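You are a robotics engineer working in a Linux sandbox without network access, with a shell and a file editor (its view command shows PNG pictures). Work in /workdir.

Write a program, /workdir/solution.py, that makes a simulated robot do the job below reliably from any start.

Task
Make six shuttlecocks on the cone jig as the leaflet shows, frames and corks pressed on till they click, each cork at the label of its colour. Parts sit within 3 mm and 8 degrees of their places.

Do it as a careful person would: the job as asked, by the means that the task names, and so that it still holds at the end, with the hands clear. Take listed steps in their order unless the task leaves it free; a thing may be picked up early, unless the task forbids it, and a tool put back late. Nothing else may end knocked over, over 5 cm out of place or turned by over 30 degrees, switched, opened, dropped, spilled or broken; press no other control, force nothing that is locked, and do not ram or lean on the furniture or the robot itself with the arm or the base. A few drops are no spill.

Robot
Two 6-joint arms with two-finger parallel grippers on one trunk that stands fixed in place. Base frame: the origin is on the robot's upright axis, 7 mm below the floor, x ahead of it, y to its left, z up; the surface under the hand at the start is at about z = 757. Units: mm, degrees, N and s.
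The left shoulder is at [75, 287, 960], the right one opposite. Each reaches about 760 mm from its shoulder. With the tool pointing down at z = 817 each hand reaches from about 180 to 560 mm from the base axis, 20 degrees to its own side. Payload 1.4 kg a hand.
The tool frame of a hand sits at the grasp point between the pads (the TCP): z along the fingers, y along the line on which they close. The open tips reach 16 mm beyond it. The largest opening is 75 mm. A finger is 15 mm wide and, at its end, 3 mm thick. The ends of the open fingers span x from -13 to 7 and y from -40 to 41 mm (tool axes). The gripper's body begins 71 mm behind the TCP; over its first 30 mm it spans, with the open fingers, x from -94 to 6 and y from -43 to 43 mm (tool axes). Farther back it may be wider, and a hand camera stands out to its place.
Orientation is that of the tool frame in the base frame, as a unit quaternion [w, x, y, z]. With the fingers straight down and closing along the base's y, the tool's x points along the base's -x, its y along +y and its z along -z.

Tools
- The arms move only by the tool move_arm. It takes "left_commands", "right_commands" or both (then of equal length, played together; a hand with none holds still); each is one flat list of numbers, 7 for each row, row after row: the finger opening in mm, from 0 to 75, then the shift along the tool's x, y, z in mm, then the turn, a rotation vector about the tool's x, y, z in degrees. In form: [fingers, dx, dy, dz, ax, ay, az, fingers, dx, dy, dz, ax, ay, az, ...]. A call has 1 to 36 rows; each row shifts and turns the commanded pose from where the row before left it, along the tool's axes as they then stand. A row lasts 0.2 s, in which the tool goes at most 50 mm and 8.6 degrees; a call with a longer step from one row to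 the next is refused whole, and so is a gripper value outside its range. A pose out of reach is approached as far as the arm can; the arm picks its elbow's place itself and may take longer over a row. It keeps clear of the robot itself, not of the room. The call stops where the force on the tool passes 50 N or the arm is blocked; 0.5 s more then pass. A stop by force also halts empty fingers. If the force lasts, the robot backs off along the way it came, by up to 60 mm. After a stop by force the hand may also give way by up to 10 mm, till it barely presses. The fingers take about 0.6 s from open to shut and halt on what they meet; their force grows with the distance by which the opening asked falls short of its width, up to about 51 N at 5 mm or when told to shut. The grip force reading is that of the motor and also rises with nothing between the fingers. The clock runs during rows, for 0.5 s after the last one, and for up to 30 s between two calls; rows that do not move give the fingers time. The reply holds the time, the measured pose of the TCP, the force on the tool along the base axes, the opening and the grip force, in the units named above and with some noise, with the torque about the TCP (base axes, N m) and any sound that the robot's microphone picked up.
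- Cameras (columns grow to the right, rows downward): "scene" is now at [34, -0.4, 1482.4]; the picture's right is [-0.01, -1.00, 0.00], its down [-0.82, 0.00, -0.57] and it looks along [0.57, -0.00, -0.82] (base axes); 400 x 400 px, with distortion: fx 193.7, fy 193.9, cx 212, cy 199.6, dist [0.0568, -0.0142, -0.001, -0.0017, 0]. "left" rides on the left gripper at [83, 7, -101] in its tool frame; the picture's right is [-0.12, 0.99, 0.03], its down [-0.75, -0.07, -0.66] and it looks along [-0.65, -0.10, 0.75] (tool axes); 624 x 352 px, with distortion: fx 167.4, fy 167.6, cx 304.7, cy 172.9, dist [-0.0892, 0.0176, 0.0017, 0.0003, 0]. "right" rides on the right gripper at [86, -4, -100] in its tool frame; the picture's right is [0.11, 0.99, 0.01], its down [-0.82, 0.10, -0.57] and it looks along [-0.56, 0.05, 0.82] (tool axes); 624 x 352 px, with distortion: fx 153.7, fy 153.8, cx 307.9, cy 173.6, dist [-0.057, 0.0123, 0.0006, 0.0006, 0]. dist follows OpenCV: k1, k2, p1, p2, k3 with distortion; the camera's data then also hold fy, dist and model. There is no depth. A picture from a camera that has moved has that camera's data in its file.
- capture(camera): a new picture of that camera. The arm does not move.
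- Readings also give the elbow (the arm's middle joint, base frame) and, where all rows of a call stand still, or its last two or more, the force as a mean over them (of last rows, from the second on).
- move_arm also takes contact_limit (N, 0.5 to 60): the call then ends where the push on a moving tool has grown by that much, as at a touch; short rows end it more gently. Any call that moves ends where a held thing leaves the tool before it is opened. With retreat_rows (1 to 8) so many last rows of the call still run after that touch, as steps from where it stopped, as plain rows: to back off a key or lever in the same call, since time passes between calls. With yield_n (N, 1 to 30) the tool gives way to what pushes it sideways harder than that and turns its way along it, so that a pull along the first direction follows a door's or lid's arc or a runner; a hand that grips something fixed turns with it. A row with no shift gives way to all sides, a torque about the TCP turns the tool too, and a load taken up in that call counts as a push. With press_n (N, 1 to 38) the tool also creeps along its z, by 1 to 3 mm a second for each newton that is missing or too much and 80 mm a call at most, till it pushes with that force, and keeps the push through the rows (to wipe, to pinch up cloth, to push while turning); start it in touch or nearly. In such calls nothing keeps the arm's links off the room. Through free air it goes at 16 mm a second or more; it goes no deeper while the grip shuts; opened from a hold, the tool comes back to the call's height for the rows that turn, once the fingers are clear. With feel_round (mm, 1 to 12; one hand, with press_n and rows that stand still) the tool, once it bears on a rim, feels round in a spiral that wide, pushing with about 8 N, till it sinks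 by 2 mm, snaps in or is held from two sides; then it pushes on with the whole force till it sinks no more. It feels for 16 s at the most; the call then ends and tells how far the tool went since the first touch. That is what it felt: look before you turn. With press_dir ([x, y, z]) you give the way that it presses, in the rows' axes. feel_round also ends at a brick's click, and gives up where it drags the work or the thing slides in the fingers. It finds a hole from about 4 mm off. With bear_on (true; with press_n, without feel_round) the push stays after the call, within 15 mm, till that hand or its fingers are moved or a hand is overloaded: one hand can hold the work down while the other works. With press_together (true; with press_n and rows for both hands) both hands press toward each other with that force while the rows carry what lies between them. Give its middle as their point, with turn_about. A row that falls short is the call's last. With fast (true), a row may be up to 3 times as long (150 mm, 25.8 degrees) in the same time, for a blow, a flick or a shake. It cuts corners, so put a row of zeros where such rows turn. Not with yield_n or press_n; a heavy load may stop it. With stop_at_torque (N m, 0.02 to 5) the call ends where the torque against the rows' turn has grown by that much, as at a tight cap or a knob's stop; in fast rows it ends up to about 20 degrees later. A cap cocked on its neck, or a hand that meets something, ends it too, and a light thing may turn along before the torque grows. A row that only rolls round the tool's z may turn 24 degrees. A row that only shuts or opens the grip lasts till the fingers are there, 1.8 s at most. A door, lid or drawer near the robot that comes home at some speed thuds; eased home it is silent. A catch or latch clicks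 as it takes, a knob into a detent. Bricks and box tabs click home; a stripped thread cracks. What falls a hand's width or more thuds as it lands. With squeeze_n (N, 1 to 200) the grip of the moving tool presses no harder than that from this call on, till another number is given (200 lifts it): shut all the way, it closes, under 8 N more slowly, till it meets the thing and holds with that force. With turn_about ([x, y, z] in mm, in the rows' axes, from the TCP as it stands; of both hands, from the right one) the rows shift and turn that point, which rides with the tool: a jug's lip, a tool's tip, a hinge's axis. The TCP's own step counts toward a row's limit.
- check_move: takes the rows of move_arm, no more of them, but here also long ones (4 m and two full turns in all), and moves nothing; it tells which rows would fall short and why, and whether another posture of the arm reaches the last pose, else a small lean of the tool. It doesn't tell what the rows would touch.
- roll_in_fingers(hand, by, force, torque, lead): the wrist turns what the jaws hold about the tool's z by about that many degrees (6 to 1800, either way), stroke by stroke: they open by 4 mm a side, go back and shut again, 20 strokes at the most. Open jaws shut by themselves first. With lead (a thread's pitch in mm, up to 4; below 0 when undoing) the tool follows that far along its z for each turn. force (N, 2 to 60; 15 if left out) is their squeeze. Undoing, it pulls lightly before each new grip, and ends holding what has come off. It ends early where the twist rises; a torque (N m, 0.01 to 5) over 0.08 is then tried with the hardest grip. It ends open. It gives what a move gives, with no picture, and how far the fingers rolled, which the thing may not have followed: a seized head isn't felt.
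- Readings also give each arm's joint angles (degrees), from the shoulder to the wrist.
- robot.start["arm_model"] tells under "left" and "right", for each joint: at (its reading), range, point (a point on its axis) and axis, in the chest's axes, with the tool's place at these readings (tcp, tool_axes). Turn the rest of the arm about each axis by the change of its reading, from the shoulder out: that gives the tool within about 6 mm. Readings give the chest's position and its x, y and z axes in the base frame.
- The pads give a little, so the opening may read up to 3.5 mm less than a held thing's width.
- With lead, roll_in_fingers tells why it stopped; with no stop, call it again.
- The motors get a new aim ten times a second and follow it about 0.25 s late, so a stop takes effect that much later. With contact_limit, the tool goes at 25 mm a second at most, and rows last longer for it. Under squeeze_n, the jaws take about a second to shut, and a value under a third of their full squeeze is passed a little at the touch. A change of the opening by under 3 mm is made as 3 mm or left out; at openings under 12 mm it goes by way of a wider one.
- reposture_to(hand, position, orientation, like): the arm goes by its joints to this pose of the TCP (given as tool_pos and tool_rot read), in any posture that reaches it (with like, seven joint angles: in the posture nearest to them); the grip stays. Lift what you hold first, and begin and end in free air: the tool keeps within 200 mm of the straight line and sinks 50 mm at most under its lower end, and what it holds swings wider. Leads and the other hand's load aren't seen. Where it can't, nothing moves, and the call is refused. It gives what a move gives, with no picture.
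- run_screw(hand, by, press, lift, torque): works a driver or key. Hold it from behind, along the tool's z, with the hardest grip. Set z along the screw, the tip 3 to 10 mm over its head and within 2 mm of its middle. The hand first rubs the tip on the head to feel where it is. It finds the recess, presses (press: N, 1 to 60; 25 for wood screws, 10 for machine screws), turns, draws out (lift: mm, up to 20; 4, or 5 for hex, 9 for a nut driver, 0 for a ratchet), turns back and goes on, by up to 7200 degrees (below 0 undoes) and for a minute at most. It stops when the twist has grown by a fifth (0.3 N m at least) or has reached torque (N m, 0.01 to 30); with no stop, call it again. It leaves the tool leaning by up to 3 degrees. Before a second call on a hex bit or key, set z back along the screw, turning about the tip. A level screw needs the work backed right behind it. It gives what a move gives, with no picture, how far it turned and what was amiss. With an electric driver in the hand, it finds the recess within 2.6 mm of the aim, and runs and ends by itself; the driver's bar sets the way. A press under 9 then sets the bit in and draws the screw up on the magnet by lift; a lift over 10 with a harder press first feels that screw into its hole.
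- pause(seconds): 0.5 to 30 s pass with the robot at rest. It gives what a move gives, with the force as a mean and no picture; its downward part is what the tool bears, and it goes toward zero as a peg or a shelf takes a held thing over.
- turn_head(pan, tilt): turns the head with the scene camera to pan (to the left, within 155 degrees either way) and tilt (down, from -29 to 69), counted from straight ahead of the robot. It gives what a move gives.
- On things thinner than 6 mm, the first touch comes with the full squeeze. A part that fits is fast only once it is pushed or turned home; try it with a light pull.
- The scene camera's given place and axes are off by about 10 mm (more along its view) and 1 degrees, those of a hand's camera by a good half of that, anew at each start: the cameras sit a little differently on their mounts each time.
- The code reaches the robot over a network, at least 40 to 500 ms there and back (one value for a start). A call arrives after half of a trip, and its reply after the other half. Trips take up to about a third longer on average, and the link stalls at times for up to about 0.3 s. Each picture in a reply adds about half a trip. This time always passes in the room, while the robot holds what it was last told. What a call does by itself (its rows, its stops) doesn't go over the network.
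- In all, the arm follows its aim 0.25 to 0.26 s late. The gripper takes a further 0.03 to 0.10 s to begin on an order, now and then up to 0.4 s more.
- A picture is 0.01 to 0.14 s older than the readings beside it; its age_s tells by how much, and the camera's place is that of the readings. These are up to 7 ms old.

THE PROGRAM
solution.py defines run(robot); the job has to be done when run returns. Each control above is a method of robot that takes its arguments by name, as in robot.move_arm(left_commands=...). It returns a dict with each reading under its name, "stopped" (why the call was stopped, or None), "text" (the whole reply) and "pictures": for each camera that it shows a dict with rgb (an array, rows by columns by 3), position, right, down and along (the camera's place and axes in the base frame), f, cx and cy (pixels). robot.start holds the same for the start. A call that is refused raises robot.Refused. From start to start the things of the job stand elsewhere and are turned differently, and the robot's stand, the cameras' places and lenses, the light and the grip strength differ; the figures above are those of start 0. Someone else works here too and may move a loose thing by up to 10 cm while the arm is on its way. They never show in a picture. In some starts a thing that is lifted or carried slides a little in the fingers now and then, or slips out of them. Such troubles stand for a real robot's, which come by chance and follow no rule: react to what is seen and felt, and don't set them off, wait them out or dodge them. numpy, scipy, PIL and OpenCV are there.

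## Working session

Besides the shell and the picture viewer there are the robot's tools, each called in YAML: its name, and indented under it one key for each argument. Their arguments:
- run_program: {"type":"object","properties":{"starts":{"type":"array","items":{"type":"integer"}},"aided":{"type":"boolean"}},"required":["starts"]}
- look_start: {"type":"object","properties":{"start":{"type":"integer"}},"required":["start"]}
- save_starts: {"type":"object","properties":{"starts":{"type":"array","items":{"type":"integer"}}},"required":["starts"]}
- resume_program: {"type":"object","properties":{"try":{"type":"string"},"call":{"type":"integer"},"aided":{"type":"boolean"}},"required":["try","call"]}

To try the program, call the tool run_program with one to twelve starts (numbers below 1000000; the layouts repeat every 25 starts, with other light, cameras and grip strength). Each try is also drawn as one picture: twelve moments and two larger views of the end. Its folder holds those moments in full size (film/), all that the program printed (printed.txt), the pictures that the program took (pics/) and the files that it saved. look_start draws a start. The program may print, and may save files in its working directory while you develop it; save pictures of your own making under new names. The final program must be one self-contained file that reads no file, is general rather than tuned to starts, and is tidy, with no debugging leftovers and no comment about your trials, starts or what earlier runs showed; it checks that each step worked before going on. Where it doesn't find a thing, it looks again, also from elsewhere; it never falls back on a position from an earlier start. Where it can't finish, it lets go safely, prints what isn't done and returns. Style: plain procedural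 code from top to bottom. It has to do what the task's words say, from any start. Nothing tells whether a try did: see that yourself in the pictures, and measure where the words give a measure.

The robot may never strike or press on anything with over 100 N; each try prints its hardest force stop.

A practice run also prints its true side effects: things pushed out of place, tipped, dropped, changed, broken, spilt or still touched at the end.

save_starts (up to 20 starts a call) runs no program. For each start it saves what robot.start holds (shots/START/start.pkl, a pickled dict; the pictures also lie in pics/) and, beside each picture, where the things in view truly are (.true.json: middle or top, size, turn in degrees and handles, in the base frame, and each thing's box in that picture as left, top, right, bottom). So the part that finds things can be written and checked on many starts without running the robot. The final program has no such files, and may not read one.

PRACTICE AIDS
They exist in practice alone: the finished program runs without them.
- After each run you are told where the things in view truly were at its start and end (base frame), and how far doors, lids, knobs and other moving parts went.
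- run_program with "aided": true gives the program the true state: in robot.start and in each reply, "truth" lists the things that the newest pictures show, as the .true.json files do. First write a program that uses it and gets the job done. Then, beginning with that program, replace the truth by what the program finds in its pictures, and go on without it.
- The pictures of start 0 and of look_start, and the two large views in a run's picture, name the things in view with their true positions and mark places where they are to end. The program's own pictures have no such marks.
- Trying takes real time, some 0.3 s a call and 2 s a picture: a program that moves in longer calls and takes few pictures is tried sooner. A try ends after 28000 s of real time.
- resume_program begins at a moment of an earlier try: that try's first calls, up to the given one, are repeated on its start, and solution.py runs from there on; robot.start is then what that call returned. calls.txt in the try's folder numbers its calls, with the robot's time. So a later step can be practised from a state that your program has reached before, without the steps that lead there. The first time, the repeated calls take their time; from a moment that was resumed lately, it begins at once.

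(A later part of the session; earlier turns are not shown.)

```bash
cd /workdir && cat src/p8_job.py
```

```text
# ---------------------------------------------------------------- looking around

def rest_pose(hand):
    *place, tilt = OUTLOOKS[S.outlook][2][hand]
    return np.array(place, float), tool_axes(bearing(hand, np.array(place)), tilt)


def off_by(hand, pose):
    return tool_pose(hand)[0] - pose[0]


def travel(hand, goal, fine=True):
    """Takes a hand to a pose, with the other one out of its way; tells whether it got there."""
    if S.busy != hand:
        park()
    S.busy = hand
    if S.astray[hand]:  # the robot's commanded pose is in doubt; in free air it equals the readings
        move(hand, *route(hand, rest_pose(hand)), step=25., fine=True)
        S.aim[hand], S.astray[hand] = read_pose(hand, S.reply), False
    poses = route(hand, goal)
    move(hand, poses[0], step=25.)
    move(hand, *poses, fine=fine)
    return length(off_by(hand, goal)) < 20


def park():
    if S.busy:
        travel(S.busy, rest_pose(S.busy), fine=False)
        S.busy = None


def look(hand):
    """Takes a picture with a hand's camera and brings the map and the held part up to date."""
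    view = capture(hand)
    free = free_pixels(view)
    if S.held:
        follow_held(view, free)
    agreed = observe(view, free)
    if len(agreed) < 2: say('FEW MARKS', len(agreed), bool(S.held))
    return agreed


def held_in_camera(hand):
    """The held part's shape, and its centre and axes in the frame of the hand's camera."""
    held, (place, axes) = S.held, mount_of(hand, S.x[ARM[hand]][MOUNT])
    mark = held.foot + MARK[held.part.kind] * S.x[SCALE] * held.axes[:, 2]
    return shape_of(held.part.kind), (mark - place) @ axes, axes.T @ held.axes


def follow_held(view, free):
    """Notes how far the held part has slid along the fingers, and masks it in the picture."""
    held, outward = S.held, mount_of(view.camera, S.x[ARM[view.camera]][MOUNT])[1][2]
    slide = max(np.arange(-3, 10, .25), key=lambda slide: (
        likeness_to(held.imprint, view, (held.slid + slide) * outward) - max(.02 * slide, -.08 * slide)))
    if abs(slide) > .6:
        say('SLID', slide)
        held.slid += slide
        held.foot[2] += slide
    hide(free, outline(view.lens, *held_in_camera(view.camera)))


def measure_held(hand):
    """Corrects the place of a part that has just been gripped, and notes how it looks there."""
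    view, held = capture(hand), S.held
    shape, centre, axes = held_in_camera(hand)
    match = fit(view, free_pixels(view), shape, centre, axes, 2)
    clear = held.part.kind == 'cork' or unit(centre) @ axes[:, 2] < -.17
    if clear and match and match.score > .15 and length(match.centre - centre) < 3:
        spread = axes @ np.diag([1., .5, .3]) ** 2 @ axes.T
        noise = .2 ** 2 * np.eye(3) + np.outer(centre, centre)
        change = spread @ np.linalg.solve(spread + noise, match.centre - centre)
        held.foot += mount_of(hand, S.x[ARM[hand]][MOUNT])[1] @ change
        say('  held', match.score, change @ axes)
    else:
        say('HELD UNFIT', match and match.score, match and (match.centre - centre) @ axes)
    held.imprint = take_imprint(view, *held_in_camera(hand))


def take_outlook(number):
    """Turns the head and moves both waiting hands as one of the outlooks says."""
    park()
    S.outlook = number % len(OUTLOOKS)
    for hand in HANDS:
        move(hand, rest_pose(hand))
    S.reply = S.robot.turn_head(pan=OUTLOOKS[S.outlook][0], tilt=OUTLOOKS[S.outlook][1])


def overview():
    """Brings the list of loose parts up to date with the head camera, both arms out of its view."""
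    def near(place, others):
        return any(length((place - other)[:2]) < 14 for other in others)

    park()
    view = capture('scene')
    observe(view)
    spots = [(kind, place) for likeness, kind, place in spot_parts(view, whiteness(view))
             if likeness > .55 and inland(place).min() > 8 and place[0] < 860 and place[1] > -700]
    S.parts = [part for part in S.parts if near(part_place(S.x, part), [place for _, place in spots])]
    S.strays = [stray for stray in S.strays if near(stray, [place for _, place in spots])]
    for kind, place in spots:
        if len(S.parts) < MOST_PARTS - 1 and not near(place, [part_place(S.x, part) for part in S.parts] + S.strays):
            enter(new_part(kind), place, 30.)
    observe(view)
    say('overview', [sum(part.kind == kind for part in S.parts) for kind in KINDS], len(S.strays))
    S.stale = False


def calibrate(hand):
    """Measures an arm's errors with its camera; tells whether that saw the jig where it is mapped."""
    views, S.busy = [], hand
    for x, y, z, tilt, swing in CALIBRATION_POSES:
        place = np.array([x, y * SIDE[hand], z], float)
        move(hand, (place, tool_axes(bearing(hand, place) + swing * SIDE[hand], tilt)))
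        views.append(capture(hand))
    S.x[ARM[hand]][MOUNT] = find_mount(hand, views)
    counts = [sum(not mark.part for mark in observe(view)) for view in views]
    say('  calibrated' if sum(counts) > 19 else 'CALIBRATED', hand, counts)
    park()
    return sum(counts) >= 10


def survey(outlook):
    """Maps the table afresh, from the head and from each hand; tells whether the map is sound."""
    clear_map()
    take_outlook(outlook)
    view = capture('scene')
    if not find_jig(view):
        return False
    observe(view)
    find_surroundings(view)
    overview()
    if not all(calibrate(hand) for hand in HANDS):
        return False
    find_surroundings(view)
    overview()
    return {colour_of(hue) for hue in S.label_hues.values()} == set(COLOURS)


def visit(hand, part, tilt, yaw):
    """Brings the open hand over a part and looks at it; tells whether it stands there."""
    S.opening[hand] = OPEN_WIDTH['crown'] * S.x[SCALE]
    if not travel(hand, viewing_pose(hand, part, tilt, yaw)):
        part.failures += 1
        return False
    view = capture(hand)
    S.P[part.spot, part.spot] += 4 * np.eye(2)
    observe(view)
    if part.base or identify(view, part):
        part.misses, part.known = 0, True
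        return True
    say('NOT THERE', part.kind, S.x[part.spot])
    forget(part)
    S.strays.append(part_place(S.x, part))
    S.stale = True
    return False


def inspect(part):
    """Has a close look at a part whose kind, colour or place is in doubt."""
    picks = ways_to_part(part)
    part.misses, part.known = 0, True
    if picks:
        hand, tilt = min(picks, key=picks.get)
        if visit(hand, part, tilt, picks[hand, tilt][1]):
            look(hand)


def check_seats(seats):
    """Makes sure of what is on these cones, with further looks where a picture leaves a doubt."""
    view = capture(S.busy or 'left')
    observe(view)
    for seat in seats:
        levels = [level_seen(view, seat)]
        for hand, pose in viewpoints(seat_place(S.x, seat, 0.))[:2]:
            if levels[-1] != seat.level:
                S.opening[hand] = 75.
                travel(hand, pose)
                view = capture(hand)
                observe(view)
                levels.append(level_seen(view, seat))
        seat.seen = max([level for level in levels[::-1] if level is not None], key=levels.count, default=None)
        say('  seen' if len(seats) > 1 and seat.seen == seat.level or levels == [seat.level] else 'SEEN', seat.row, seat.column, seat.level, levels)
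        if seat.level and seat.seen == 0:
            seat.level, seat.failures, S.stale = 0, seat.failures + 1, True


# ---------------------------------------------------------------- handling the parts

def holding(hand):
    return S.reply[hand + '_opening'] > .6 * S.held.width


def straddle(hand, part, tilt, yaw):
    """Lowers the open fingers on both sides of a part; tells whether they got there."""
    def grip():
        return grip_pose(hand, part.kind, part_place(S.x, part), tilt, yaw)

    for _ in range(4):
        arrived = move(hand, raised(grip(), 20. if part.kind == 'cork' else 13.), step=10., fine=True)
        look(hand)
        if not arrived or part.misses > 1 and not part.failures:
            return False
        if not part.misses and length(off_by(hand, grip())[:2]) < 1.5:
            break
    camera_clear = camera_height(hand, grip()) > 1
    if camera_clear and part.kind == 'frame':
        sink(hand, grip())
    elif camera_clear and part.kind == 'cork' and not part.base:
        touch_down(hand, grip(), TIP_CORNER)
    else:
        command(hand, glide(hand, as_read(hand, *grip())[0] - S.aim[hand][0]) + [as_read(hand, *grip())])
        for _ in range(3):
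            if abs(off_by(hand, grip())[2]) > 1:
                move(hand, grip(), fine=True)
    say('pick', part.kind, hand, tilt, part_place(S.x, part)[:2], 'off', off_by(hand, grip()))
    return off_by(hand, grip())[2] < 3


def pick(hand, part, tilt, yaw):
    """Grips a standing part and lifts it a little; tells whether the hand has it."""
    kind, scale, colour = part.kind, S.x[SCALE], colour_of(part.hue)
    if not visit(hand, part, tilt, yaw) or (part.kind, colour_of(part.hue)) != (kind, colour):
        return False
    S.opening[hand], above = OPEN_WIDTH[kind] * scale, tool_pose(hand)
    around = straddle(hand, part, tilt, yaw) and colour_of(part.hue) == colour
    place, axes = shut(hand, SQUEEZE[kind]) if around else tool_pose(hand)
    width = S.reply[hand + '_opening']
    if abs(width - GRIP_WIDTH[kind] * scale) > 2.5:
        say('BAD WIDTH', width, around)
        set_opening(hand, max(OPEN_WIDTH[kind] * scale, min(width + 8, 75.)))
        move(hand, above, step=10.)
        loosen(part.spot, 5.)
        part.failures += 1
        return False
    forget(part)
    S.held = SimpleNamespace(part=part, width=width, foot=(part_place(S.x, part) - place) @ axes * [1, 0, 1],
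                             slid=0., axes=axes.T @ rot([0, 0, np.radians(yaw_of(axes))]))
    measure_held(hand)
    move(hand, raised((place, axes), 25.), step=10.)
    return True


def carry_pose(foot, yaw):
    """The tool's pose that has the held part upright with its foot at a place."""
    axes = rot([0, 0, np.radians(yaw)]) @ S.held.axes.T
    return foot - axes @ S.held.foot, axes


def let_go(hand):
    """Opens the hand and rises straight off the part."""
    kind, S.held = S.held.part.kind, None
    set_opening(hand, max(OPEN_WIDTH[kind], 36.) * S.x[SCALE])
    pose = tool_pose(hand)
    move(hand, raised(pose, 18.), aloft(hand, pose[0] + 35 * UP, yaw_of(pose[1]), tilt_of(pose[1])), step=12.)


def lose_held(hand):
    say('LOST', S.held.part.kind, S.reply['stopped'])
    S.stale = True
    let_go(hand)


def set_down(hand, spots):
    """Stands the held part on the table, at the first of these places where it gets down."""
    part = S.held.part
    for foot, yaw in spots:
        if holding(hand) and travel(hand, carry_pose(foot + 25 * UP, yaw)) and holding(hand):
            look(hand)
            move(hand, carry_pose(foot + 9 * UP, yaw), step=10., fine=True)
            touch_down(hand, carry_pose(foot - UP, yaw), S.held.foot)
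            say('  lowered', off_by(hand, carry_pose(foot, yaw)))
            if off_by(hand, carry_pose(foot, yaw))[2] < 8:
                break
    if not holding(hand):
        return lose_held(hand)
    place, axes = tool_pose(hand)
    enter(part, place + axes @ S.held.foot, 3.)
    let_go(hand)
    look(hand)
    S.stale = S.stale or part.misses > 0
    say('set down', foot, not part.misses)


def home_pose(seat, yaw):
    return carry_pose(seat_place(S.x, seat, SEATED[S.held.part.kind]), yaw)


def peck(hand, seat, yaw, aside):
    """Lowers the held part lightly onto its seat; gives its height over where it belongs."""
    perched = PERCHED[S.held.part.kind] * S.x[SCALE]
    look(hand)
    for _ in range(3):
        place, axes = home_pose(seat, yaw)
        move(hand, (place + aside + (perched + 4.5) * UP, axes), step=8., fine=True)
        look(hand)
        if length((off_by(hand, home_pose(seat, yaw)) - aside)[:2]) < .9:
            break
    place, axes = home_pose(seat, yaw)
    say('  hover', off_by(hand, (place, axes)) @ rot([0, 0, np.radians(yaw)]))
    touch_down(hand, (place + aside + (perched - 2) * UP, axes), S.held.foot)
    return off_by(hand, (place, axes))[2] / S.x[SCALE]


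def press(hand):
    """Pushes the held part straight down, harder and harder; tells whether it clicked."""
    q, start = read_joints(hand, S.reply), tool_pose(hand)
    down = strain(hand, q, S.held.foot, -UP)
    outward = strain(hand, q, S.held.foot, rot([0, 0, q[0]])[:, 0])
    for force in PRESS_FORCES:
        lean = max(force * down[3] - WRIST_STRAIN, 0) / -outward[3]
        pushed = command(hand, [forward(hand, q + force * down + lean * outward)] * 3, step=12.)
        if not pushed or S.clicks > 0 or length(off_by(hand, start)) > 7 + .6 * force:
            break
    say('  press', force, S.clicks > 0, off_by(hand, start), S.reply.get(hand + '_mean force'), lean, S.reply['stopped'])
    if pushed:
        command(hand, [forward(hand, q + share * (force * down + lean * outward)) for share in (.75, .5, .25, 0, 0)])
    return S.clicks > 0


def insert(hand, seat, yaw):
    """Tries places around a seat till the held part sinks in, and presses it home."""
    kind, heights, presses, S.clicks = S.held.part.kind, [], 0, 0
    above = raised(home_pose(seat, yaw), 44. if kind == 'crown' else 24.)
    for ahead, left in PECKS:
        blocked = len(heights) > 2 and min(heights) > PERCHED[kind] + 4
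        if blocked or presses == 3 or not holding(hand):
            break
        if (not heights or S.astray[hand]) and not (travel(hand, above) and holding(hand)):
            break
        heights.append(peck(hand, seat, yaw, rot([0, 0, np.radians(yaw)]) @ [ahead, left, 0]))
        say('  peck', len(heights) - 1, off_by(hand, home_pose(seat, yaw)) @ rot([0, 0, np.radians(yaw)]) / S.x[SCALE])
        limit = max(ENTERED[kind] + .25 * len(heights[1:4]), min(max(heights) - 2.4, PERCHED[kind]))
        if holding(hand) and (S.clicks or heights[-1] < limit):
            if kind == 'crown' or press(hand):
                return True
            presses += 1
            move(hand, raised(home_pose(seat, yaw), 16.), step=8., fine=True)
    return False


def fit_part(hand, seat, yaw):
    """Puts the held part on a seat, or else back on the table."""
    part = S.held.part
    if insert(hand, seat, yaw):
        seat.level += 1
        let_go(hand)
        say('fitted', part.kind, seat.row, seat.column)
    elif holding(hand):
        seat.failures += 1
        grip = hand, tilt_of(S.held.axes.T)
        set_down(hand, free_spots(part, grip, grip) + [(part_place(S.x, part), yaw)])
    else:
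        lose_held(hand)
    check_seats([seat])


def refit(seat):
    """Takes up a part that has fallen onto its seat, and fits it properly."""
    part, drops = new_part(KINDS[seat.level]), ways_to_seat(seat)
    part.hue = unit(S.label_hues[seat.column]) * (part.kind == 'cork')
    say('REFIT', part.kind)
    if drops:
        hand, tilt = min(drops, key=drops.get)
        enter(part, seat_place(S.x, seat, 0.), 1., SEATED[part.kind] + LOOSE[part.kind])
        if pick(hand, part, tilt, drops[hand, tilt][1]):
            return fit_part(hand, seat, drops[hand, tilt][1])
        forget(part)
    seat.failures += 1
    check_seats([seat])


def relay(part, picks, next_grip):
    """Moves a part to a place where it can be taken with another hand or tilt."""
    part.failures += part.relays > 1
    for hand, tilt in sorted(picks, key=picks.get)[:4]:
        spots = free_spots(part, (hand, tilt), next_grip) or free_spots(part, (hand, tilt), (next_grip[0], 24))
        if spots:
            if pick(hand, part, tilt, picks[hand, tilt][1]):
                part.relays += 1
                set_down(hand, spots)
            return
    part.failures += 1


def in_doubt(part):
    """Whether a part has to be looked at closely before any plan is made with it."""
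    level = KINDS.index(part.kind)
    surplus = sum(other.kind == part.kind for other in S.parts) > sum(seat.level <= level for seat in S.seats)
    return part.misses > 4 or not part.known and (surplus or part.kind == 'cork' and not colour_of(part.hue))


def bring(part, seat, picks, drops):
    """Fits a part if one grip serves for taking and fitting it; else prepares the way for that."""
    direct = direct_ways(part, picks, drops)
    neighbours = [other for other in S.parts if 0 < length(S.x[other.spot] - S.x[part.spot]) < 130]
    if direct:
        hand, tilt = min(direct, key=direct.get)
        if pick(hand, part, tilt, picks[hand, tilt][1]):
            fit_part(hand, seat, drops[hand, tilt][1])
    elif not drops:
        seat.failures += 1
    elif picks:
        relay(part, picks, min(drops, key=drops.get))
    else:
        say('NO WAY', part.kind, S.x[part.spot])
        part.failures += 1
        if neighbours:
            nearest = min(neighbours, key=lambda other: length(S.x[other.spot] - S.x[part.spot]))
            relay(nearest, ways_to_part(nearest), min(drops, key=drops.get))


def fit_all(kind):
    """Does one step of the leaflet: fits a part of this kind on every cone that is ready for it."""
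    searches = 0
    for _ in range(60):
        seats = [seat for seat in S.seats if seat.level == KINDS.index(kind) and seat.failures < 3]
        if not seats:
            break
        occupied = [seat for seat in seats if seat.seen == seat.level + 1]
        if occupied:
            refit(occupied[0])
            continue
        if S.stale or any(part.misses > 4 for part in S.parts):
            say('OVERVIEW', S.stale, [(part.kind, part.misses, S.x[part.spot]) for part in S.parts if part.misses > 4])
            overview()
        doubtful = [part for part in S.parts if in_doubt(part)]
        unknown = [part for part in S.parts if not part.known]
        usable = [part for part in S.parts if part.kind == kind and part.failures < 4]
        choice = None if doubtful else choose(usable, seats)
        if choice:
            bring(*choice)
        elif doubtful or unknown and searches:
            part = max(doubtful or unknown, key=lambda part: part.misses - part.sightings)
            say('INSPECT', part.kind, S.x[part.spot], part.misses, len(doubtful))
            inspect(part)
        elif searches < len(OUTLOOKS):
            say('SEARCH', kind)
            searches, S.strays, S.stale = searches + 1, [], True
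            take_outlook(S.outlook + 1)
        else:
            break


def report():
    for seat in S.seats:
        cone = 'the %s cone at the %s label' % ('far' if seat.row > 0 else 'near', colour_of(S.label_hues[seat.column]))
        if seat.level < len(KINDS):
            print('Not done: %s lacks its %s.' % (cone, ', '.join(KINDS[seat.level:])))
        elif seat.seen != seat.level:
            print('Not sure: no upright cork is to be seen on %s.' % cone)


def run(robot):
    begin(robot)
    if not any(survey(outlook) for outlook in range(len(OUTLOOKS))):
        print('Not done: the cone jig was not found.')
        return
    for _ in range(2):
        for kind in KINDS:
            fit_all(kind)
        check_seats(S.seats)
        if all(seat.level == len(KINDS) for seat in S.seats):
            break
    park()
    report()
```

```bash
cd /workdir && cat src/p3_vision.py
```

```text
# ---------------------------------------------------------------- matching models with pictures

def make_lens(picture):
    matrix = np.array([[picture['f'], 0, picture['cx']],
                       [0, picture.get('fy', picture['f']), picture['cy']], [0, 0, 1.]])
    dist = np.array(picture.get('dist', np.zeros(5)), float)
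    rows, columns = picture['rgb'].shape[:2]
    grid = np.stack(np.meshgrid(np.arange(columns), np.arange(rows)), -1).astype(float)
    flat = cv2.undistortPointsIter(grid.reshape(-1, 1, 2), matrix, dist, None, None, (3, 60, 1e-9))
    rays = np.dstack([flat.reshape(rows, columns, 2), np.ones((rows, columns))])
    rays /= np.linalg.norm(rays, axis=2, keepdims=True)
    return SimpleNamespace(matrix=matrix, dist=dist, rays=rays.astype(np.float32),
                           size=np.array([columns, rows]), f=picture['f'], rim=min((flat ** 2).sum(2).max(), 7.))


def pixel(lens, points):
    """Column and row of points given in the camera's frame."""
    z = np.maximum(points[..., 2], np.hypot(points[..., 0], points[..., 1]) / 3.3 + 1e-6)
    x, y = points[..., 0] / z, points[..., 1] / z
    k1, k2, p1, p2, k3 = lens.dist
    r2 = np.minimum(x * x + y * y, lens.rim)  # the lens model holds only within the picture
    gain = 1 + r2 * (k1 + r2 * (k2 + r2 * k3))
    bent = np.stack([x * gain + 2 * p1 * x * y + p2 * (r2 + 2 * x * x),
                     y * gain + p1 * (r2 + 2 * y * y) + 2 * p2 * x * y], -1)
    return bent * np.diag(lens.matrix)[:2] + lens.matrix[:2, 2]


def ray(lens, uv):
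    return unit(cv2.getRectSubPix(lens.rays, (1, 1), (float(uv[0]), float(uv[1])))[0, 0].astype(float))


def shape_of(kind):
    """A kind's layers, with heights counted from its mark."""
    return [(form, r0, h0 - MARK[kind], r1, h1 - MARK[kind], side, top)
            for form, r0, h0, r1, h1, side, top in LAYERS[kind]]


def stack_shape(level):
    """The layers of the first parts of a shuttlecock, with heights from the crown's mark."""
    rise = {kind: SEATED[kind] - SEATED['crown'] - MARK['crown'] for kind in KINDS}
    return [(form, r0, h0 + rise[kind], r1, h1 + rise[kind], side, top)
            for kind in KINDS[:level] for form, r0, h0, r1, h1, side, top in LAYERS[kind]]


def outline(lens, shape, centre, axes):
    """Pixels whose hull encloses a shape; centre and axes are in the camera's frame."""
    rings = [ring for layer in shape for ring in (layer[1:3], layer[3:5])]
    if shape[-1][0] == 'dome':
        radius, height = rings[-1]
        rings += [(radius * np.cos(a), height + radius * np.sin(a)) for a in (.5, 1., 1.5)]
    a = np.linspace(0, 2 * np.pi, 16, endpoint=False)
    points = np.vstack([np.c_[r * np.cos(a), r * np.sin(a), a * 0 + h] for r, h in rings])
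    if shape[0][0] == 'label':
        points[:, 0] = np.clip(points[:, 0], -LABEL_HALF[0], LABEL_HALF[0])
    return pixel(lens, centre + S.x[SCALE] * points @ axes.T)


def window(lens, pixels, margin):
    low = np.clip(np.floor(pixels.min(0) - margin).astype(int), 0, lens.size)
    high = np.clip(np.ceil(pixels.max(0) + margin + 1).astype(int), 0, lens.size)
    return slice(low[1], high[1]), slice(low[0], high[0])


def hide(free, pixels, margin=2):
    hull = cv2.convexHull(np.round(pixels).astype(np.int32))
    cv2.fillConvexPoly(free, hull, 0)
    cv2.polylines(free, [hull], True, 0, 2 * margin + 1)


def inside(distance):
    """Share of each pixel in which a signed distance is below zero."""
    slope = np.hypot(*np.gradient(distance))
    return np.clip(.5 - distance / np.maximum(slope, 1e-6), 0, 1)


def draw(shape, rays, centre, axes):
    """The faces of a shape as [coverage, usual brightness, shading terms]."""
    eye = (-(centre @ axes) / S.x[SCALE]).astype(np.float32)
    rays = rays @ axes.astype(np.float32)
    dx, dy, dz = np.moveaxis(rays, 2, 0)
    if shape[0][0] == 'label':
        x, y = eye[0] - dx * eye[2] / np.minimum(dz, -.02), eye[1] - dy * eye[2] / np.minimum(dz, -.02)
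        label, text = (inside(x - a) * inside(-x - a) * inside(np.abs(y) - b) for a, b in (LABEL_HALF, TEXT_HALF))
        return [[label - text, 1., [y / LABEL_HALF[1]]], [text, .7, [y / LABEL_HALF[1]]]]
    level, steep = np.hypot(dx, dy) + 1e-6, np.maximum(np.abs(dz), .06)
    miss = np.abs(eye[0] * dy - eye[1] * dx) / level
    nearest = eye[2] - dz * (eye[0] * dx + eye[1] * dy) / level ** 2
    slant, above = (level / steep) ** 2, eye[2] > 0
    across = unit(np.float32([eye[1], -eye[0], 0]))

    def circle(r, h):
        return inside(np.hypot(miss, (h - nearest) * level / steep) - r)

    def offsets(r, h):
        start = eye - np.float32([0, 0, h])
        offset = (start - rays * (rays @ start)[..., None]) / r
        return offset @ across, offset @ np.cross(unit(start), across)

    layers = []
    for form, r0, h0, r1, h1, side, top in shape if above else shape[::-1]:
        taper = (r1 - r0) / (h1 - h0)
        h = np.clip(nearest + taper * miss / np.sqrt(slant * np.maximum(slant - taper ** 2, 1e-12)), h0, h1)
        cover = circle(r0 + taper * (h - h0), h)
        u, v = np.clip(offsets((r0 + r1) / 2, h1 if form == 'dome' else (h0 + h1) / 2), -1.5, 1.5)
        if form == 'well':
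            cover = circle(r1, h1)
            through = np.minimum(cover, circle(r0, h0))
            new = [[cover - through, side, [u]], [through, top, [v]]]
        elif form == 'ring':
            cover = np.maximum(cover - np.minimum(circle(RING_BORE, h0), circle(RING_BORE, h1)), 0)
            new = [[cover, side, [u, v]]]
        elif form == 'ribs':
            new = [[cover * (1 - layers[-1][0][0]), side, [u * u]]]
            cover = 0
        elif form == 'dome':
            cover = np.maximum(cover, inside(np.hypot(u, v) - 1) * inside(v - .15))
            new = [[cover, side, [u, v, np.sqrt(np.maximum(1.05 - u * u - v * v, .05))]]]
        elif form == 'skirt':
            new = [[cover, side, [u, v, u * u]]]
        else:
            lid = np.minimum(circle(r1, h1) if above else circle(r0, h0), cover)
            new = [[cover - lid, side, [u]], [lid, top, [u, v]]]
        for face in sum(layers, []):
            face[0] = face[0] * (1 - cover)
        layers.append(new)
    return sum(layers if above else layers[::-1], [])


def template(faces):
    return blur(sum(cover * grey for cover, grey, _ in faces).astype(np.float32), .8)


def shading_terms(faces):
    return np.dstack([cover * term for cover, _, terms in faces for term in [1] + terms]).astype(np.float32)


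def detail(image, sigma):
    return image - blur(image, sigma)


def free_detail(image, free):
    """The fine detail of the free pixels, untouched by what covers the others."""
    mask = free.astype(np.float32)
    return (image - blur(image * mask[..., None], 2.5) / (blur(mask, 2.5)[..., None] + 1e-6)) * mask[..., None]


def match_map(view, shape, centre, axes, radius):
    """Correlation of the drawn shape with the picture, for shifts of up to radius pixels."""
    rows, columns = window(view.lens, outline(view.lens, shape, centre, axes), 3)
    rays = view.lens.rays[rows, columns]
    if min(rays.shape[:2]) < 6:
        return np.zeros((2 * radius + 1, 2 * radius + 1), np.float32)
    image = view.vivid if shape[0][0] == 'label' else view.bright
    padded = cv2.copyMakeBorder(image, radius, radius, radius, radius, cv2.BORDER_CONSTANT)
    area = padded[rows.start:rows.stop + 2 * radius, columns.start:columns.stop + 2 * radius]
    return cv2.matchTemplate(area, detail(template(draw(shape, rays, centre, axes)), 4), cv2.TM_CCOEFF_NORMED)


def search(view, shape, centre, axes, radius):
    """The centre, moved across the picture to where the shape matches best."""
    scores = match_map(view, shape, centre, axes, radius)
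    dv, du = np.mgrid[-radius:radius + 1, -radius:radius + 1]
    best = np.argmax(scores - .1 * (du ** 2 + dv ** 2) / radius ** 2)
    return ray(view.lens, pixel(view.lens, centre) + [du.flat[best], dv.flat[best]]) * length(centre)


def fit(view, free, shape, centre, axes, freedoms=3):
    """Fits a shape to the picture to a fraction of a pixel, each face with a colour of its own.

    The freedoms are, in this order: two across the picture, the distance, and two of tilt.
    Gives its centre and axes in the camera's frame, their covariance, and the share of the
    picture's detail that the shape explains; or None if too little of it is in free view.
    """
    lens, distance = view.lens, length(centre)
    area = window(lens, outline(lens, shape, centre, axes), 5)
    rays = lens.rays[area]
    if min(rays.shape[:2]) < 8:
        return None
    data = free_detail((view.chroma if shape[0][0] == 'label' else view.rgb)[area], free[area])
    crisp = draw(shape, rays, centre, axes)[shape[0][0] == 'skirt':]
    near = cv2.dilate((sum(face[0] for face in crisp) > .3).astype(np.uint8), disc_kernel(3)) > 0
    used = near & (free[area] > 0)
    if used.sum() < max(30, .45 * near.sum()):
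        return None
    along = centre / distance
    across = unit(np.cross([0, 1, 0], along))
    steps = np.zeros((5, 6))
    steps[:3, :3] = np.array([across * .2 / lens.f, np.cross(along, across) * .2 / lens.f, along * .01]) * distance
    steps[3:, 3:] = .01 * axes.T[:2]
    steps, leash = steps[:freedoms], 1 / np.array([15., 15., 3., 15., 15.])[:freedoms] ** 2
    wanted, weight, total = data[used], np.ones(used.sum()), np.zeros(len(steps))
    for _ in range(2 + 2 * freedoms):
        terms = shading_terms(draw(shape, rays, centre, axes))
        basis = free_detail(blur(terms, .7), free[area])[used].astype(float)
        for _ in range(2):
            weighted = basis * weight[:, None]
            solver = np.linalg.solve(weighted.T @ basis + .02 * np.eye(basis.shape[1]), weighted.T)
            colours = solver @ wanted
            rest = wanted - basis @ colours
            energy = np.zeros(used.shape, np.float32)
            energy[used] = (rest ** 2).sum(1)
            energy = blur(energy, 1.)[used]
            weight = 1 / (1 + energy / (4 * np.median(energy) + 1e-6))
        slopes = []
        for step in steps:
            change = shading_terms(draw(shape, rays, centre + step[:3], rot(step[3:]) @ axes)) - terms
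            slope = free_detail(blur(change @ colours.astype(np.float32), .7), free[area])[used]
            slopes.append(slope - basis @ (solver @ slope))
        slopes = np.array(slopes)
        noise = 10 * weight @ (rest ** 2).sum(1) / weight.sum() + 1e-6
        information = np.einsum('n,knc,lnc->kl', weight, slopes, slopes) / noise
        pull = np.einsum('n,knc,nc->k', weight, slopes, rest) / noise
        move = np.linalg.solve(information + np.diag(leash), pull - leash * total)
        move *= min(1, 5 / (np.abs(move).max() + 1e-9))
        total += move
        centre, axes = centre + move @ steps[:, :3], rot(move @ steps[:, 3:]) @ axes
        if np.abs(move).max() < .1:
            break
    score = 1 - (rest ** 2).sum() / ((wanted ** 2).sum() + 1e-6)
    spread = steps.T @ np.linalg.inv(information + 1e-4 * np.eye(len(steps))) @ steps
    sideways = .15 ** 2 + (.15 * distance / lens.f) ** 2
    spread[:3, :3] += sideways * np.eye(3) + (.008 * distance / max(score, .2)) ** 2 * np.outer(along, along)
    return SimpleNamespace(centre=centre, axes=axes, spread=spread, score=score, mm_per_pixel=length(centre) / lens.f)


def recognised(shape, match):
    """Whether a fit is good enough; close up, feathers and print show that the models lack."""
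    return bool(match) and match.score > min(.5, 8 * match.mm_per_pixel / shape[0][1])


def pattern_of(rgb, mask):
    return unit(np.tanh(10 * free_detail(np.log(np.maximum(blur(rgb, .6), 0) + 12), mask)).ravel())


def take_imprint(view, shape, centre, axes):
    """How a part in the fingers looks, and the points in the camera's frame that its pixels show."""
    area = window(view.lens, outline(view.lens, shape, centre, axes), 2)
    faces = draw([layer for layer in shape if layer[0] != 'ribs'], view.lens.rays[area], centre, axes)
    mask = (sum(face[0] for face in faces) > .3).astype(np.uint8)
    mask = cv2.dilate(mask, disc_kernel(int(shape[0][0] == 'ring'))) * free_pixels(view)[area]
    return SimpleNamespace(points=view.lens.rays[area] * (length(centre) - 8), mask=mask,
                           pattern=pattern_of(view.rgb[area], mask))


def likeness_to(imprint, view, shift):
    """How well a picture shows the part of an imprint, shifted in the camera's frame."""
    pixels = pixel(view.lens, imprint.points + shift).astype(np.float32)
    return imprint.pattern @ pattern_of(cv2.remap(view.rgb, pixels, None, cv2.INTER_CUBIC), imprint.mask)


def finger_corners(hand, opening):
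    """The outline of both fingers in the tool frame."""
    signs = np.array([[SIDE[hand]], [-SIDE[hand]]])
    return np.stack([FINGERS[..., 0], signs * (FINGERS[..., 1] + opening / 2), FINGERS[..., 2]], -1)


def mount_of(hand, error):
    place, axes = S.mount[hand]
    return place + error[:3], rot(error[3:]) @ axes


def finger_edges(hand, opening, error):
    """Pixels along the fingers' outline and their outward normals, for a given mount error."""
    points, ways = [], []
    for corners in finger_corners(hand, opening):
        for a, b, count in zip(corners, corners[1:], (4, 10, 5, 2, 4, 10)):
            points.append(a + np.outer(np.arange(1, count + 1) / (count + 1), b - a))
            ways.append(np.tile((b - a) * np.sign(corners[0, 1]), (count, 1)))
    place, axes = mount_of(hand, error)
    points, ways = np.vstack(points) - place, np.vstack(ways)
    pixels = pixel(S.lens[hand], points @ axes)
    along = pixel(S.lens[hand], (points + .01 * ways) @ axes) - pixels
    return pixels, along[:, ::-1] * [-1, 1] / np.linalg.norm(along, axis=1, keepdims=True)


def rise_across(image, pixels, normals, shifts):
    def sample(extra):
        spots = pixels[:, None] + normals[:, None] * (shifts + extra)[:, None]
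        return ndimage.map_coordinates(image, [spots[..., 1], spots[..., 0]], order=1, mode='nearest')
    return sample(.7) - sample(-.7)


def find_mount(hand, views):
    """The error of the hand camera's given mount, from where it sees the open fingers."""
    opening = views[0].opening
    images = [blur(view.rgb[..., 1], .6) for view in views]
    coarse = np.log(blur(np.mean(images, 0), 2.) + 10)
    span = np.arange(-16., 17., 2.)
    guesses = [np.array([x, y, z, 0, 0, 0]) for x in span for y in span for z in span]
    error = max(guesses, key=lambda guess: np.minimum(
        rise_across(coarse, *finger_edges(hand, opening, guess), np.zeros(1)), .2).sum())
    sigma = np.array([6., 6., 6., .008, .008, .008])
    for reach in (5., 4., 3., 2., 2., 2.):
        pixels, normals = finger_edges(hand, opening, error)
        shifts = np.arange(-reach, reach + .01, .1)
        rises = np.vstack([rise_across(image, pixels, normals, shifts) for image in images])
        rises = ndimage.gaussian_filter1d(rises, 3, axis=1)
        found = shifts[rises.argmax(1)]
        weight = ((rises.max(1) > 6) & (np.abs(found) < reach - .05)) / (.01 * reach ** 3 + found ** 2)
        slopes = np.stack([((finger_edges(hand, opening, error + step)[0] - pixels) * normals).sum(1)
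                           for step in np.diag(sigma * .01)], 1) * 100
        slopes = np.tile(slopes, (len(images), 1))
        weighted = .25 * slopes.T * weight
        error = error + sigma * np.linalg.solve(weighted @ slopes + np.eye(6), weighted @ found - error / sigma)
    return error


def free_pixels(view):
    """Mask of the pixels that the gripper doesn't cover."""
    free = np.zeros(view.rgb.shape[:2], np.uint8)
    free[2:-2, 2:-2] = 1
    if view.camera in HANDS:
        place, axes = mount_of(view.camera, S.x[ARM[view.camera]][MOUNT])
        for corners in finger_corners(view.camera, view.opening):
            pixels = pixel(view.lens, (np.vstack([corners, corners[-1] - [15, 0, 25]]) - place) @ axes)
            hide(free, pixels[2:])
            hide(free, pixels[[0, 1, 2, 6, 7]])
        body = np.array([[x, y, z] for x in (-60, 6) for y in (-45, 45) for z in (-68, -130)])
        hide(free, pixel(view.lens, (body - place) @ axes))
    return free
```

```bash
cd /workdir && cat src/p4_map.py
```

```text
# ---------------------------------------------------------------- the map

def prior_spread():
    arm = np.r_[14, 7, 6, np.radians([.4, 1.2, 1.]), np.radians([1, .8, .8, 3.5, 3, 3]),
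                np.radians([.25, .3, .3]), .5, .35, .4, np.radians([.2, .2, .2]), play_spread()]
    sigma = np.r_[.06, 12, 20, 20, .1, 8, 8, 15, np.radians([1, 1, 1]), arm, arm, [.6] * 12, [30] * 2 * MOST_PARTS]
    return np.diag(sigma ** 2)


def play_spread():
    return np.radians([.12, .07, .07, .12, .12, .15])


def begin(robot):
    S.robot, S.reply = robot, robot.start
    S.held = S.busy = None
    S.lens, S.mount, S.clicks = {}, {}, 0
    S.opening, S.astray = dict.fromkeys(HANDS, 75.), dict.fromkeys(HANDS, False)
    S.aim = {hand: read_pose(hand, S.reply) for hand in HANDS}
    for hand, (place, axes) in S.aim.items():
        picture = robot.start['pictures'][hand]
        S.mount[hand] = axes.T @ (picture['position'] - place), axes.T @ camera_axes(picture)


def clear_map():
    S.P = prior_spread()
    S.x = np.zeros(len(S.P))
    S.x[[SCALE, TABLE]] = 1., 750.
    for hand in HANDS:
        S.x[ARM[hand]][SAG] = np.radians([.4, .2, .4])
    S.last_joints = {hand: np.zeros(6) for hand in HANDS}
    S.label_hues = {column: np.zeros(3) for column in CONE_COLUMNS}
    spots = (slice(at, at + 2) for at in range(FIRST_SPOT, len(S.x), 2))
    S.seats = [SimpleNamespace(row=row, column=column, level=0, seen=0, failures=0, spot=next(spots))
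               for row in CONE_ROWS for column in CONE_COLUMNS]
    S.spots, S.parts, S.strays, S.stale, S.leaflet = list(spots), [], [], False, None


def camera_axes(picture):
    return np.array([picture['right'], picture['down'], picture['along']], float).T


def capture(camera):
    picture = S.robot.capture(camera=camera)['pictures'][camera]
    if camera not in S.lens:
        S.lens[camera] = make_lens(picture)
    rgb = np.asarray(picture['rgb'], np.float32)
    chroma = rgb - rgb.mean(2, keepdims=True)
    view = SimpleNamespace(camera=camera, lens=S.lens[camera], rgb=rgb, chroma=chroma,
                           bright=detail(rgb[..., 0], 4), vivid=detail(np.linalg.norm(chroma, axis=2), 4),
                           place=np.array(picture['position'], float), axes=camera_axes(picture))
    if camera in HANDS:
        view.joints, view.opening = read_joints(camera, S.reply), S.reply[camera + '_opening']
    return view


def camera_pose(x, view):
    """Where the camera truly was, in the table frame."""
    if view.camera == 'scene':
        return view.place + x[SCENE][:3] - x[TABLE] * UP, rot(x[SCENE][3:]) @ view.axes
    hand = view.camera
    axes = view.axes @ S.mount[hand][1].T
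    place, axes = corrected(x, hand, view.joints, view.place - axes @ S.mount[hand][0], axes)
    offset, turn = mount_of(hand, x[ARM[hand]][MOUNT])
    return place + axes @ offset, axes @ turn


def on_level(view, uv, height):
    """The point at a height over the table that a pixel shows."""
    eye, axes = camera_pose(S.x, view)
    way = axes @ ray(view.lens, uv)
    return eye + way * (height - eye[2]) / min(way[2], -.01)


def on_jig(x, point):
    return np.r_[x[JIG][:2], 0] + rot([0, 0, x[JIG][2]]) @ point * x[SCALE]


def seat_place(x, seat, height):
    return on_jig(x, [seat.row, seat.column, height]) + np.r_[x[seat.spot], 0] * (seat.level > 0)


def part_place(x, part, height=0.):
    return np.r_[x[part.spot], (part.base + height) * x[SCALE]]


def new_part(kind):
    return SimpleNamespace(kind=kind, hue=np.zeros(3), failures=0, relays=0)


def enter(part, place, sigma, base=0.):
    """Enters a part in the map as standing at this place, with its foot at the height base."""
    part.spot = next(spot for spot in S.spots if all(spot != other.spot for other in S.parts))
    part.base, part.misses, part.sightings, part.known = base, 0, 0, False
    S.parts.append(part)
    S.x[part.spot] = place[:2]
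    loosen(part.spot, sigma)


def forget(part):
    S.parts = [other for other in S.parts if other is not part]


def landmarks():
    """Everything in the map that a picture can be matched with."""
    marks = [SimpleNamespace(part=part, seat=None, shape=shape_of(part.kind), height=MARK[part.kind])
             for part in S.parts]
    for seat in S.seats:
        shape, height = shape_of('cone'), PLATE_TOP + MARK['cone']
        if seat.level:
            shape, height = stack_shape(seat.level), SEATED['crown'] + MARK['crown']
        marks.append(SimpleNamespace(part=None, seat=seat, shape=shape, height=height))
    return marks + [SimpleNamespace(part=None, seat=None, shape=shape_of('label'), column=column)
                    for column in CONE_COLUMNS]


def mark_places(x, marks):
    return np.array([part_place(x, mark.part, mark.height) if mark.part
                     else seat_place(x, mark.seat, mark.height) if mark.seat
                     else on_jig(x, [LABEL_ROW, mark.column, PLATE_TOP]) for mark in marks])


def expected(x, view, marks):
    """Where marks lie in the camera's frame, and how that changes with the state."""
    eye, axes = camera_pose(x, view)
    places = mark_places(x, marks)
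    centres = (places - eye) @ axes
    slopes = np.zeros((len(marks), 3, len(x)))
    own = range(len(x))[ARM.get(view.camera, SCENE)]
    for i in [*range(JIG.stop), *own]:
        moved = x.copy()
        moved[i] += 1e-5
        if i in own or i == TABLE:
            new_eye, new_axes = camera_pose(moved, view)
            slopes[..., i] = ((places - new_eye) @ new_axes - centres) * 1e5
        else:
            slopes[..., i] = (mark_places(moved, marks) - places) @ axes * 1e5
    for slope, mark in zip(slopes, marks):
        if mark.part or (mark.seat and mark.seat.level):
            slope[:, (mark.part or mark.seat).spot] = axes[:2].T
    return centres, slopes


def loosen(indices, sigma, keep=0.):
    """Forgets (all but the share keep of) what is known about some entries of the state."""
    S.P[indices, :] *= keep
    S.P[:, indices] *= keep
    S.P[indices, indices] += np.diag(np.ones(indices.stop - indices.start) * sigma ** 2 * (1 - keep ** 2))


def update(view, marks):
    """Robust Kalman update with the fitted marks; gives those that agree with the rest."""
    if not marks:
        return []
    seen = np.array([mark.fit.centre for mark in marks]) / S.x[SCALE]
    whiten = np.array([np.linalg.inv(np.linalg.cholesky(mark.fit.spread[:3, :3])) for mark in marks])
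    x, weight = S.x, np.ones(len(marks))
    for _ in range(3):
        centres, slopes = expected(x, view, marks)
        slopes[..., SCALE] -= seen
        slopes = (whiten @ slopes).reshape(-1, len(x))
        news = np.einsum('nij,nj->ni', whiten, seen * x[SCALE] - centres).ravel() + slopes @ (x - S.x)
        shared = slopes @ S.P
        for _ in range(5):
            gain = np.linalg.solve(shared @ slopes.T + np.diag(np.repeat(1 / weight, 3)), shared).T
            misfit = ((news - slopes @ (gain @ news)).reshape(-1, 3) ** 2).sum(1)
            weight = 1 / (1 + misfit / 5)
        x = S.x + gain @ news
    S.x, S.P = x, S.P - gain @ shared
    S.P = (S.P + S.P.T) / 2
    return [mark for mark, value in zip(marks, misfit) if value < 25]


def in_picture(lens, centre):
    middle = lens.size / 2
    return centre[2] > .2 * length(centre) and np.all(np.abs(pixel(lens, centre) - middle) < middle - 8)


def best_turn(view, marks):
    """The turn of the camera that lines all marks up with the picture at once."""
    span = np.radians(np.arange(-12, 12.1, .75))
    turns = Rotation.from_rotvec(np.stack(np.meshgrid(span, span, span), -1).reshape(-1, 3)).as_matrix()
    votes = np.zeros(len(turns))
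    for mark in marks:
        scores = np.maximum(match_map(view, mark.shape, mark.centre, mark.axes, 60), 0) ** 3
        shift = pixel(view.lens, turns @ mark.centre) - pixel(view.lens, mark.centre)
        u, v = np.clip(np.round(shift).astype(int) + 60, 0, 120).T
        votes += blur(cv2.dilate(scores, disc_kernel(4)), 1.5)[v, u]
    return turns[np.argmax(votes)]


def match_marks(view, free):
    """Fits the marks that are in clear view, the nearest first; gives those that were tried."""
    marks, free = landmarks(), free.copy()
    axes = camera_pose(S.x, view)[1].T @ rot([0, 0, S.x[JIG][2]])
    for mark, centre, slope in zip(marks, *expected(S.x, view, marks)):
        across = np.cross(unit(centre), slope.T).T
        mark.centre, mark.axes, mark.fit = centre, axes, None
        mark.doubt = np.sqrt(np.trace(across @ S.P @ across.T)) * view.lens.f / length(centre)
        mark.clear = (length(centre) < (480 if view.camera in HANDS else 1500)
                      and (unit(centre) @ axes[:, 2] < -.17 or mark.shape[-1][0] == 'dome' and length(centre) < 220)
                      and in_picture(view.lens, centre))
    marks = sorted((mark for mark in marks if mark.centre[2] > .2 * length(mark.centre)),
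                   key=lambda mark: length(mark.centre))
    clear = [mark for mark in marks if mark.clear]
    adrift = len(clear) >= 4 and min(mark.doubt for mark in clear) > 4 and view.camera in HANDS
    turn = best_turn(view, clear) if adrift else np.eye(3)
    for mark in marks:
        centre, mark.axes = turn @ mark.centre, turn @ mark.axes
        if mark.clear:
            radius = 8 if adrift else int(np.clip(3 * mark.doubt + 1, 3, min(24, 22 * view.lens.f / length(centre))))
            mark.fit = fit(view, free, mark.shape, search(view, mark.shape, centre, mark.axes, radius), mark.axes)
            if mark.fit and length(pixel(view.lens, mark.fit.centre) - pixel(view.lens, centre)) > 2:
                mark.fit = max(mark.fit, fit(view, free, mark.shape, centre, mark.axes) or mark.fit,
                               key=lambda match: match.score)
        mark.found = recognised(mark.shape, mark.fit)
        if mark.found:
            centre = mark.fit.centre
            if mark.part and mark.part.kind == 'cork' or mark.shape[0][0] == 'label':
                mark.hue = hue_of(view, free, mark.shape, centre, mark.axes)
        if mark.shape[0][0] != 'label':
            hide(free, outline(view.lens, mark.shape, centre, mark.axes), 1)
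    return [mark for mark in marks if mark.fit]


def observe(view, free=None):
    """Matches the map with a picture and updates it; gives the marks that were recognised."""
    free = free_pixels(view) if free is None else free
    if view.camera in HANDS:
        hand = view.camera
        keep = np.exp(-length(view.joints - S.last_joints[hand]) / .3) * .8
        play = slice(ARM[hand].start + PLAY.start, ARM[hand].stop)
        S.x[play] *= keep
        loosen(play, play_spread(), keep)
        S.last_joints[hand] = view.joints
    marks = match_marks(view, free)
    if view.camera in HANDS and len(marks) > 2 and np.mean([mark.found for mark in marks]) < .5:
        loosen(play, 8 * play_spread())
        marks = match_marks(view, free)
    agreed = update(view, [mark for mark in marks if mark.found])
    for mark in marks:
        if mark.part and not mark.part.base and length(mark.centre) < 350:
            mark.part.misses += 1
    for mark in agreed:
        if mark.part:
            mark.part.misses = 0
            mark.part.sightings += view.camera in HANDS
            mark.part.hue = mark.part.hue + getattr(mark, 'hue', 0)
        elif not mark.seat:
            S.label_hues[mark.column] += mark.hue
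    for part, other in combinations(S.parts, 2):
        if part.kind == other.kind and length(S.x[part.spot] - S.x[other.spot]) < RADIUS[part.kind]:
            forget(other)
            S.stale = True
    return agreed


def probe(view, shape, place, reach, freedoms):
    """Looks for an upright shape near a place; gives its fit, with the place found, or None."""
    eye, axes = camera_pose(S.x, view)
    centre = (place - eye) @ axes
    if length(centre) > 320 or not in_picture(view.lens, centre):
        return None
    start = search(view, shape, centre, axes.T, int(reach * view.lens.f / length(centre)) + 1)
    match = fit(view, free_pixels(view), shape, start, axes.T, freedoms)
    if not recognised(shape, match):
        return None
    match.place, match.likeness = eye + axes @ match.centre, match_map(view, shape, match.centre, axes.T, 1).max()
    return match


def identify(view, part):
    """Finds out which kind of part stands about where this one is mapped; tells whether any does."""
    options = []
    for kind in KINDS:
        place = part_place(S.x, part, MARK[kind])
        for reach in (5, 20):
            match = probe(view, shape_of(kind), place, reach, 3)
            rise = abs(match.place[2] - place[2]) if match else np.inf
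            if rise < 7 and (match.likeness > .3 or kind == part.kind and not part.misses and match.score > .5):
                options.append((match.score + match.likeness - .05 * rise, kind, match.place))
    if options:
        _, kind, place = max(options, key=lambda option: option[0])
        if kind != part.kind or length(place[:2] - S.x[part.spot]) > 4:
            say('IDENTIFIED', part.kind, kind, S.x[part.spot], place[:2])
            forget(part)
            part.kind, part.hue = kind, np.zeros(3)
            enter(part, place, 4.)
            observe(view)
    return bool(options) and any(other is part for other in S.parts)


def level_seen(view, seat):
    """How many parts a picture shows on a cone, or None if it doesn't tell."""
    for level, kind in reversed(list(enumerate(('cone', *KINDS)))):
        solid = [layer for layer in shape_of(kind) if layer[0] not in ('ring', 'ribs')]
        place = seat_place(S.x, seat, SEATED[kind] + MARK[kind])
        match = probe(view, solid, place, 4, 2)
        if match and length(match.place - place) < 4.5:
            return level
    return None


def hue_of(view, free, shape, centre, axes):
    """Votes for red, green and blue from a cork's stripe or a label, more for a better view."""
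    area = window(view.lens, outline(view.lens, shape, centre, axes), 5)
    faces = draw(shape, view.lens.rays[area], centre, axes)
    first, last = (np.maximum(blur(face[0], .7) - .5, 0) ** 2 * free[area] for face in (faces[0], faces[-1]))
    if min(first.sum(), last.sum()) < .05:
        return np.zeros(3)
    colour = np.tensordot(first, view.rgb[area], 2) / first.sum()
    if shape[0][0] != 'label':
        colour = colour * last.sum() / np.tensordot(last, view.rgb[area] + 1, 2)
    return (colour / colour.mean() - 1) * first.sum()


def colour_of(hue):
    return COLOURS[np.argmax(hue)] if length(hue) > .1 else None
```

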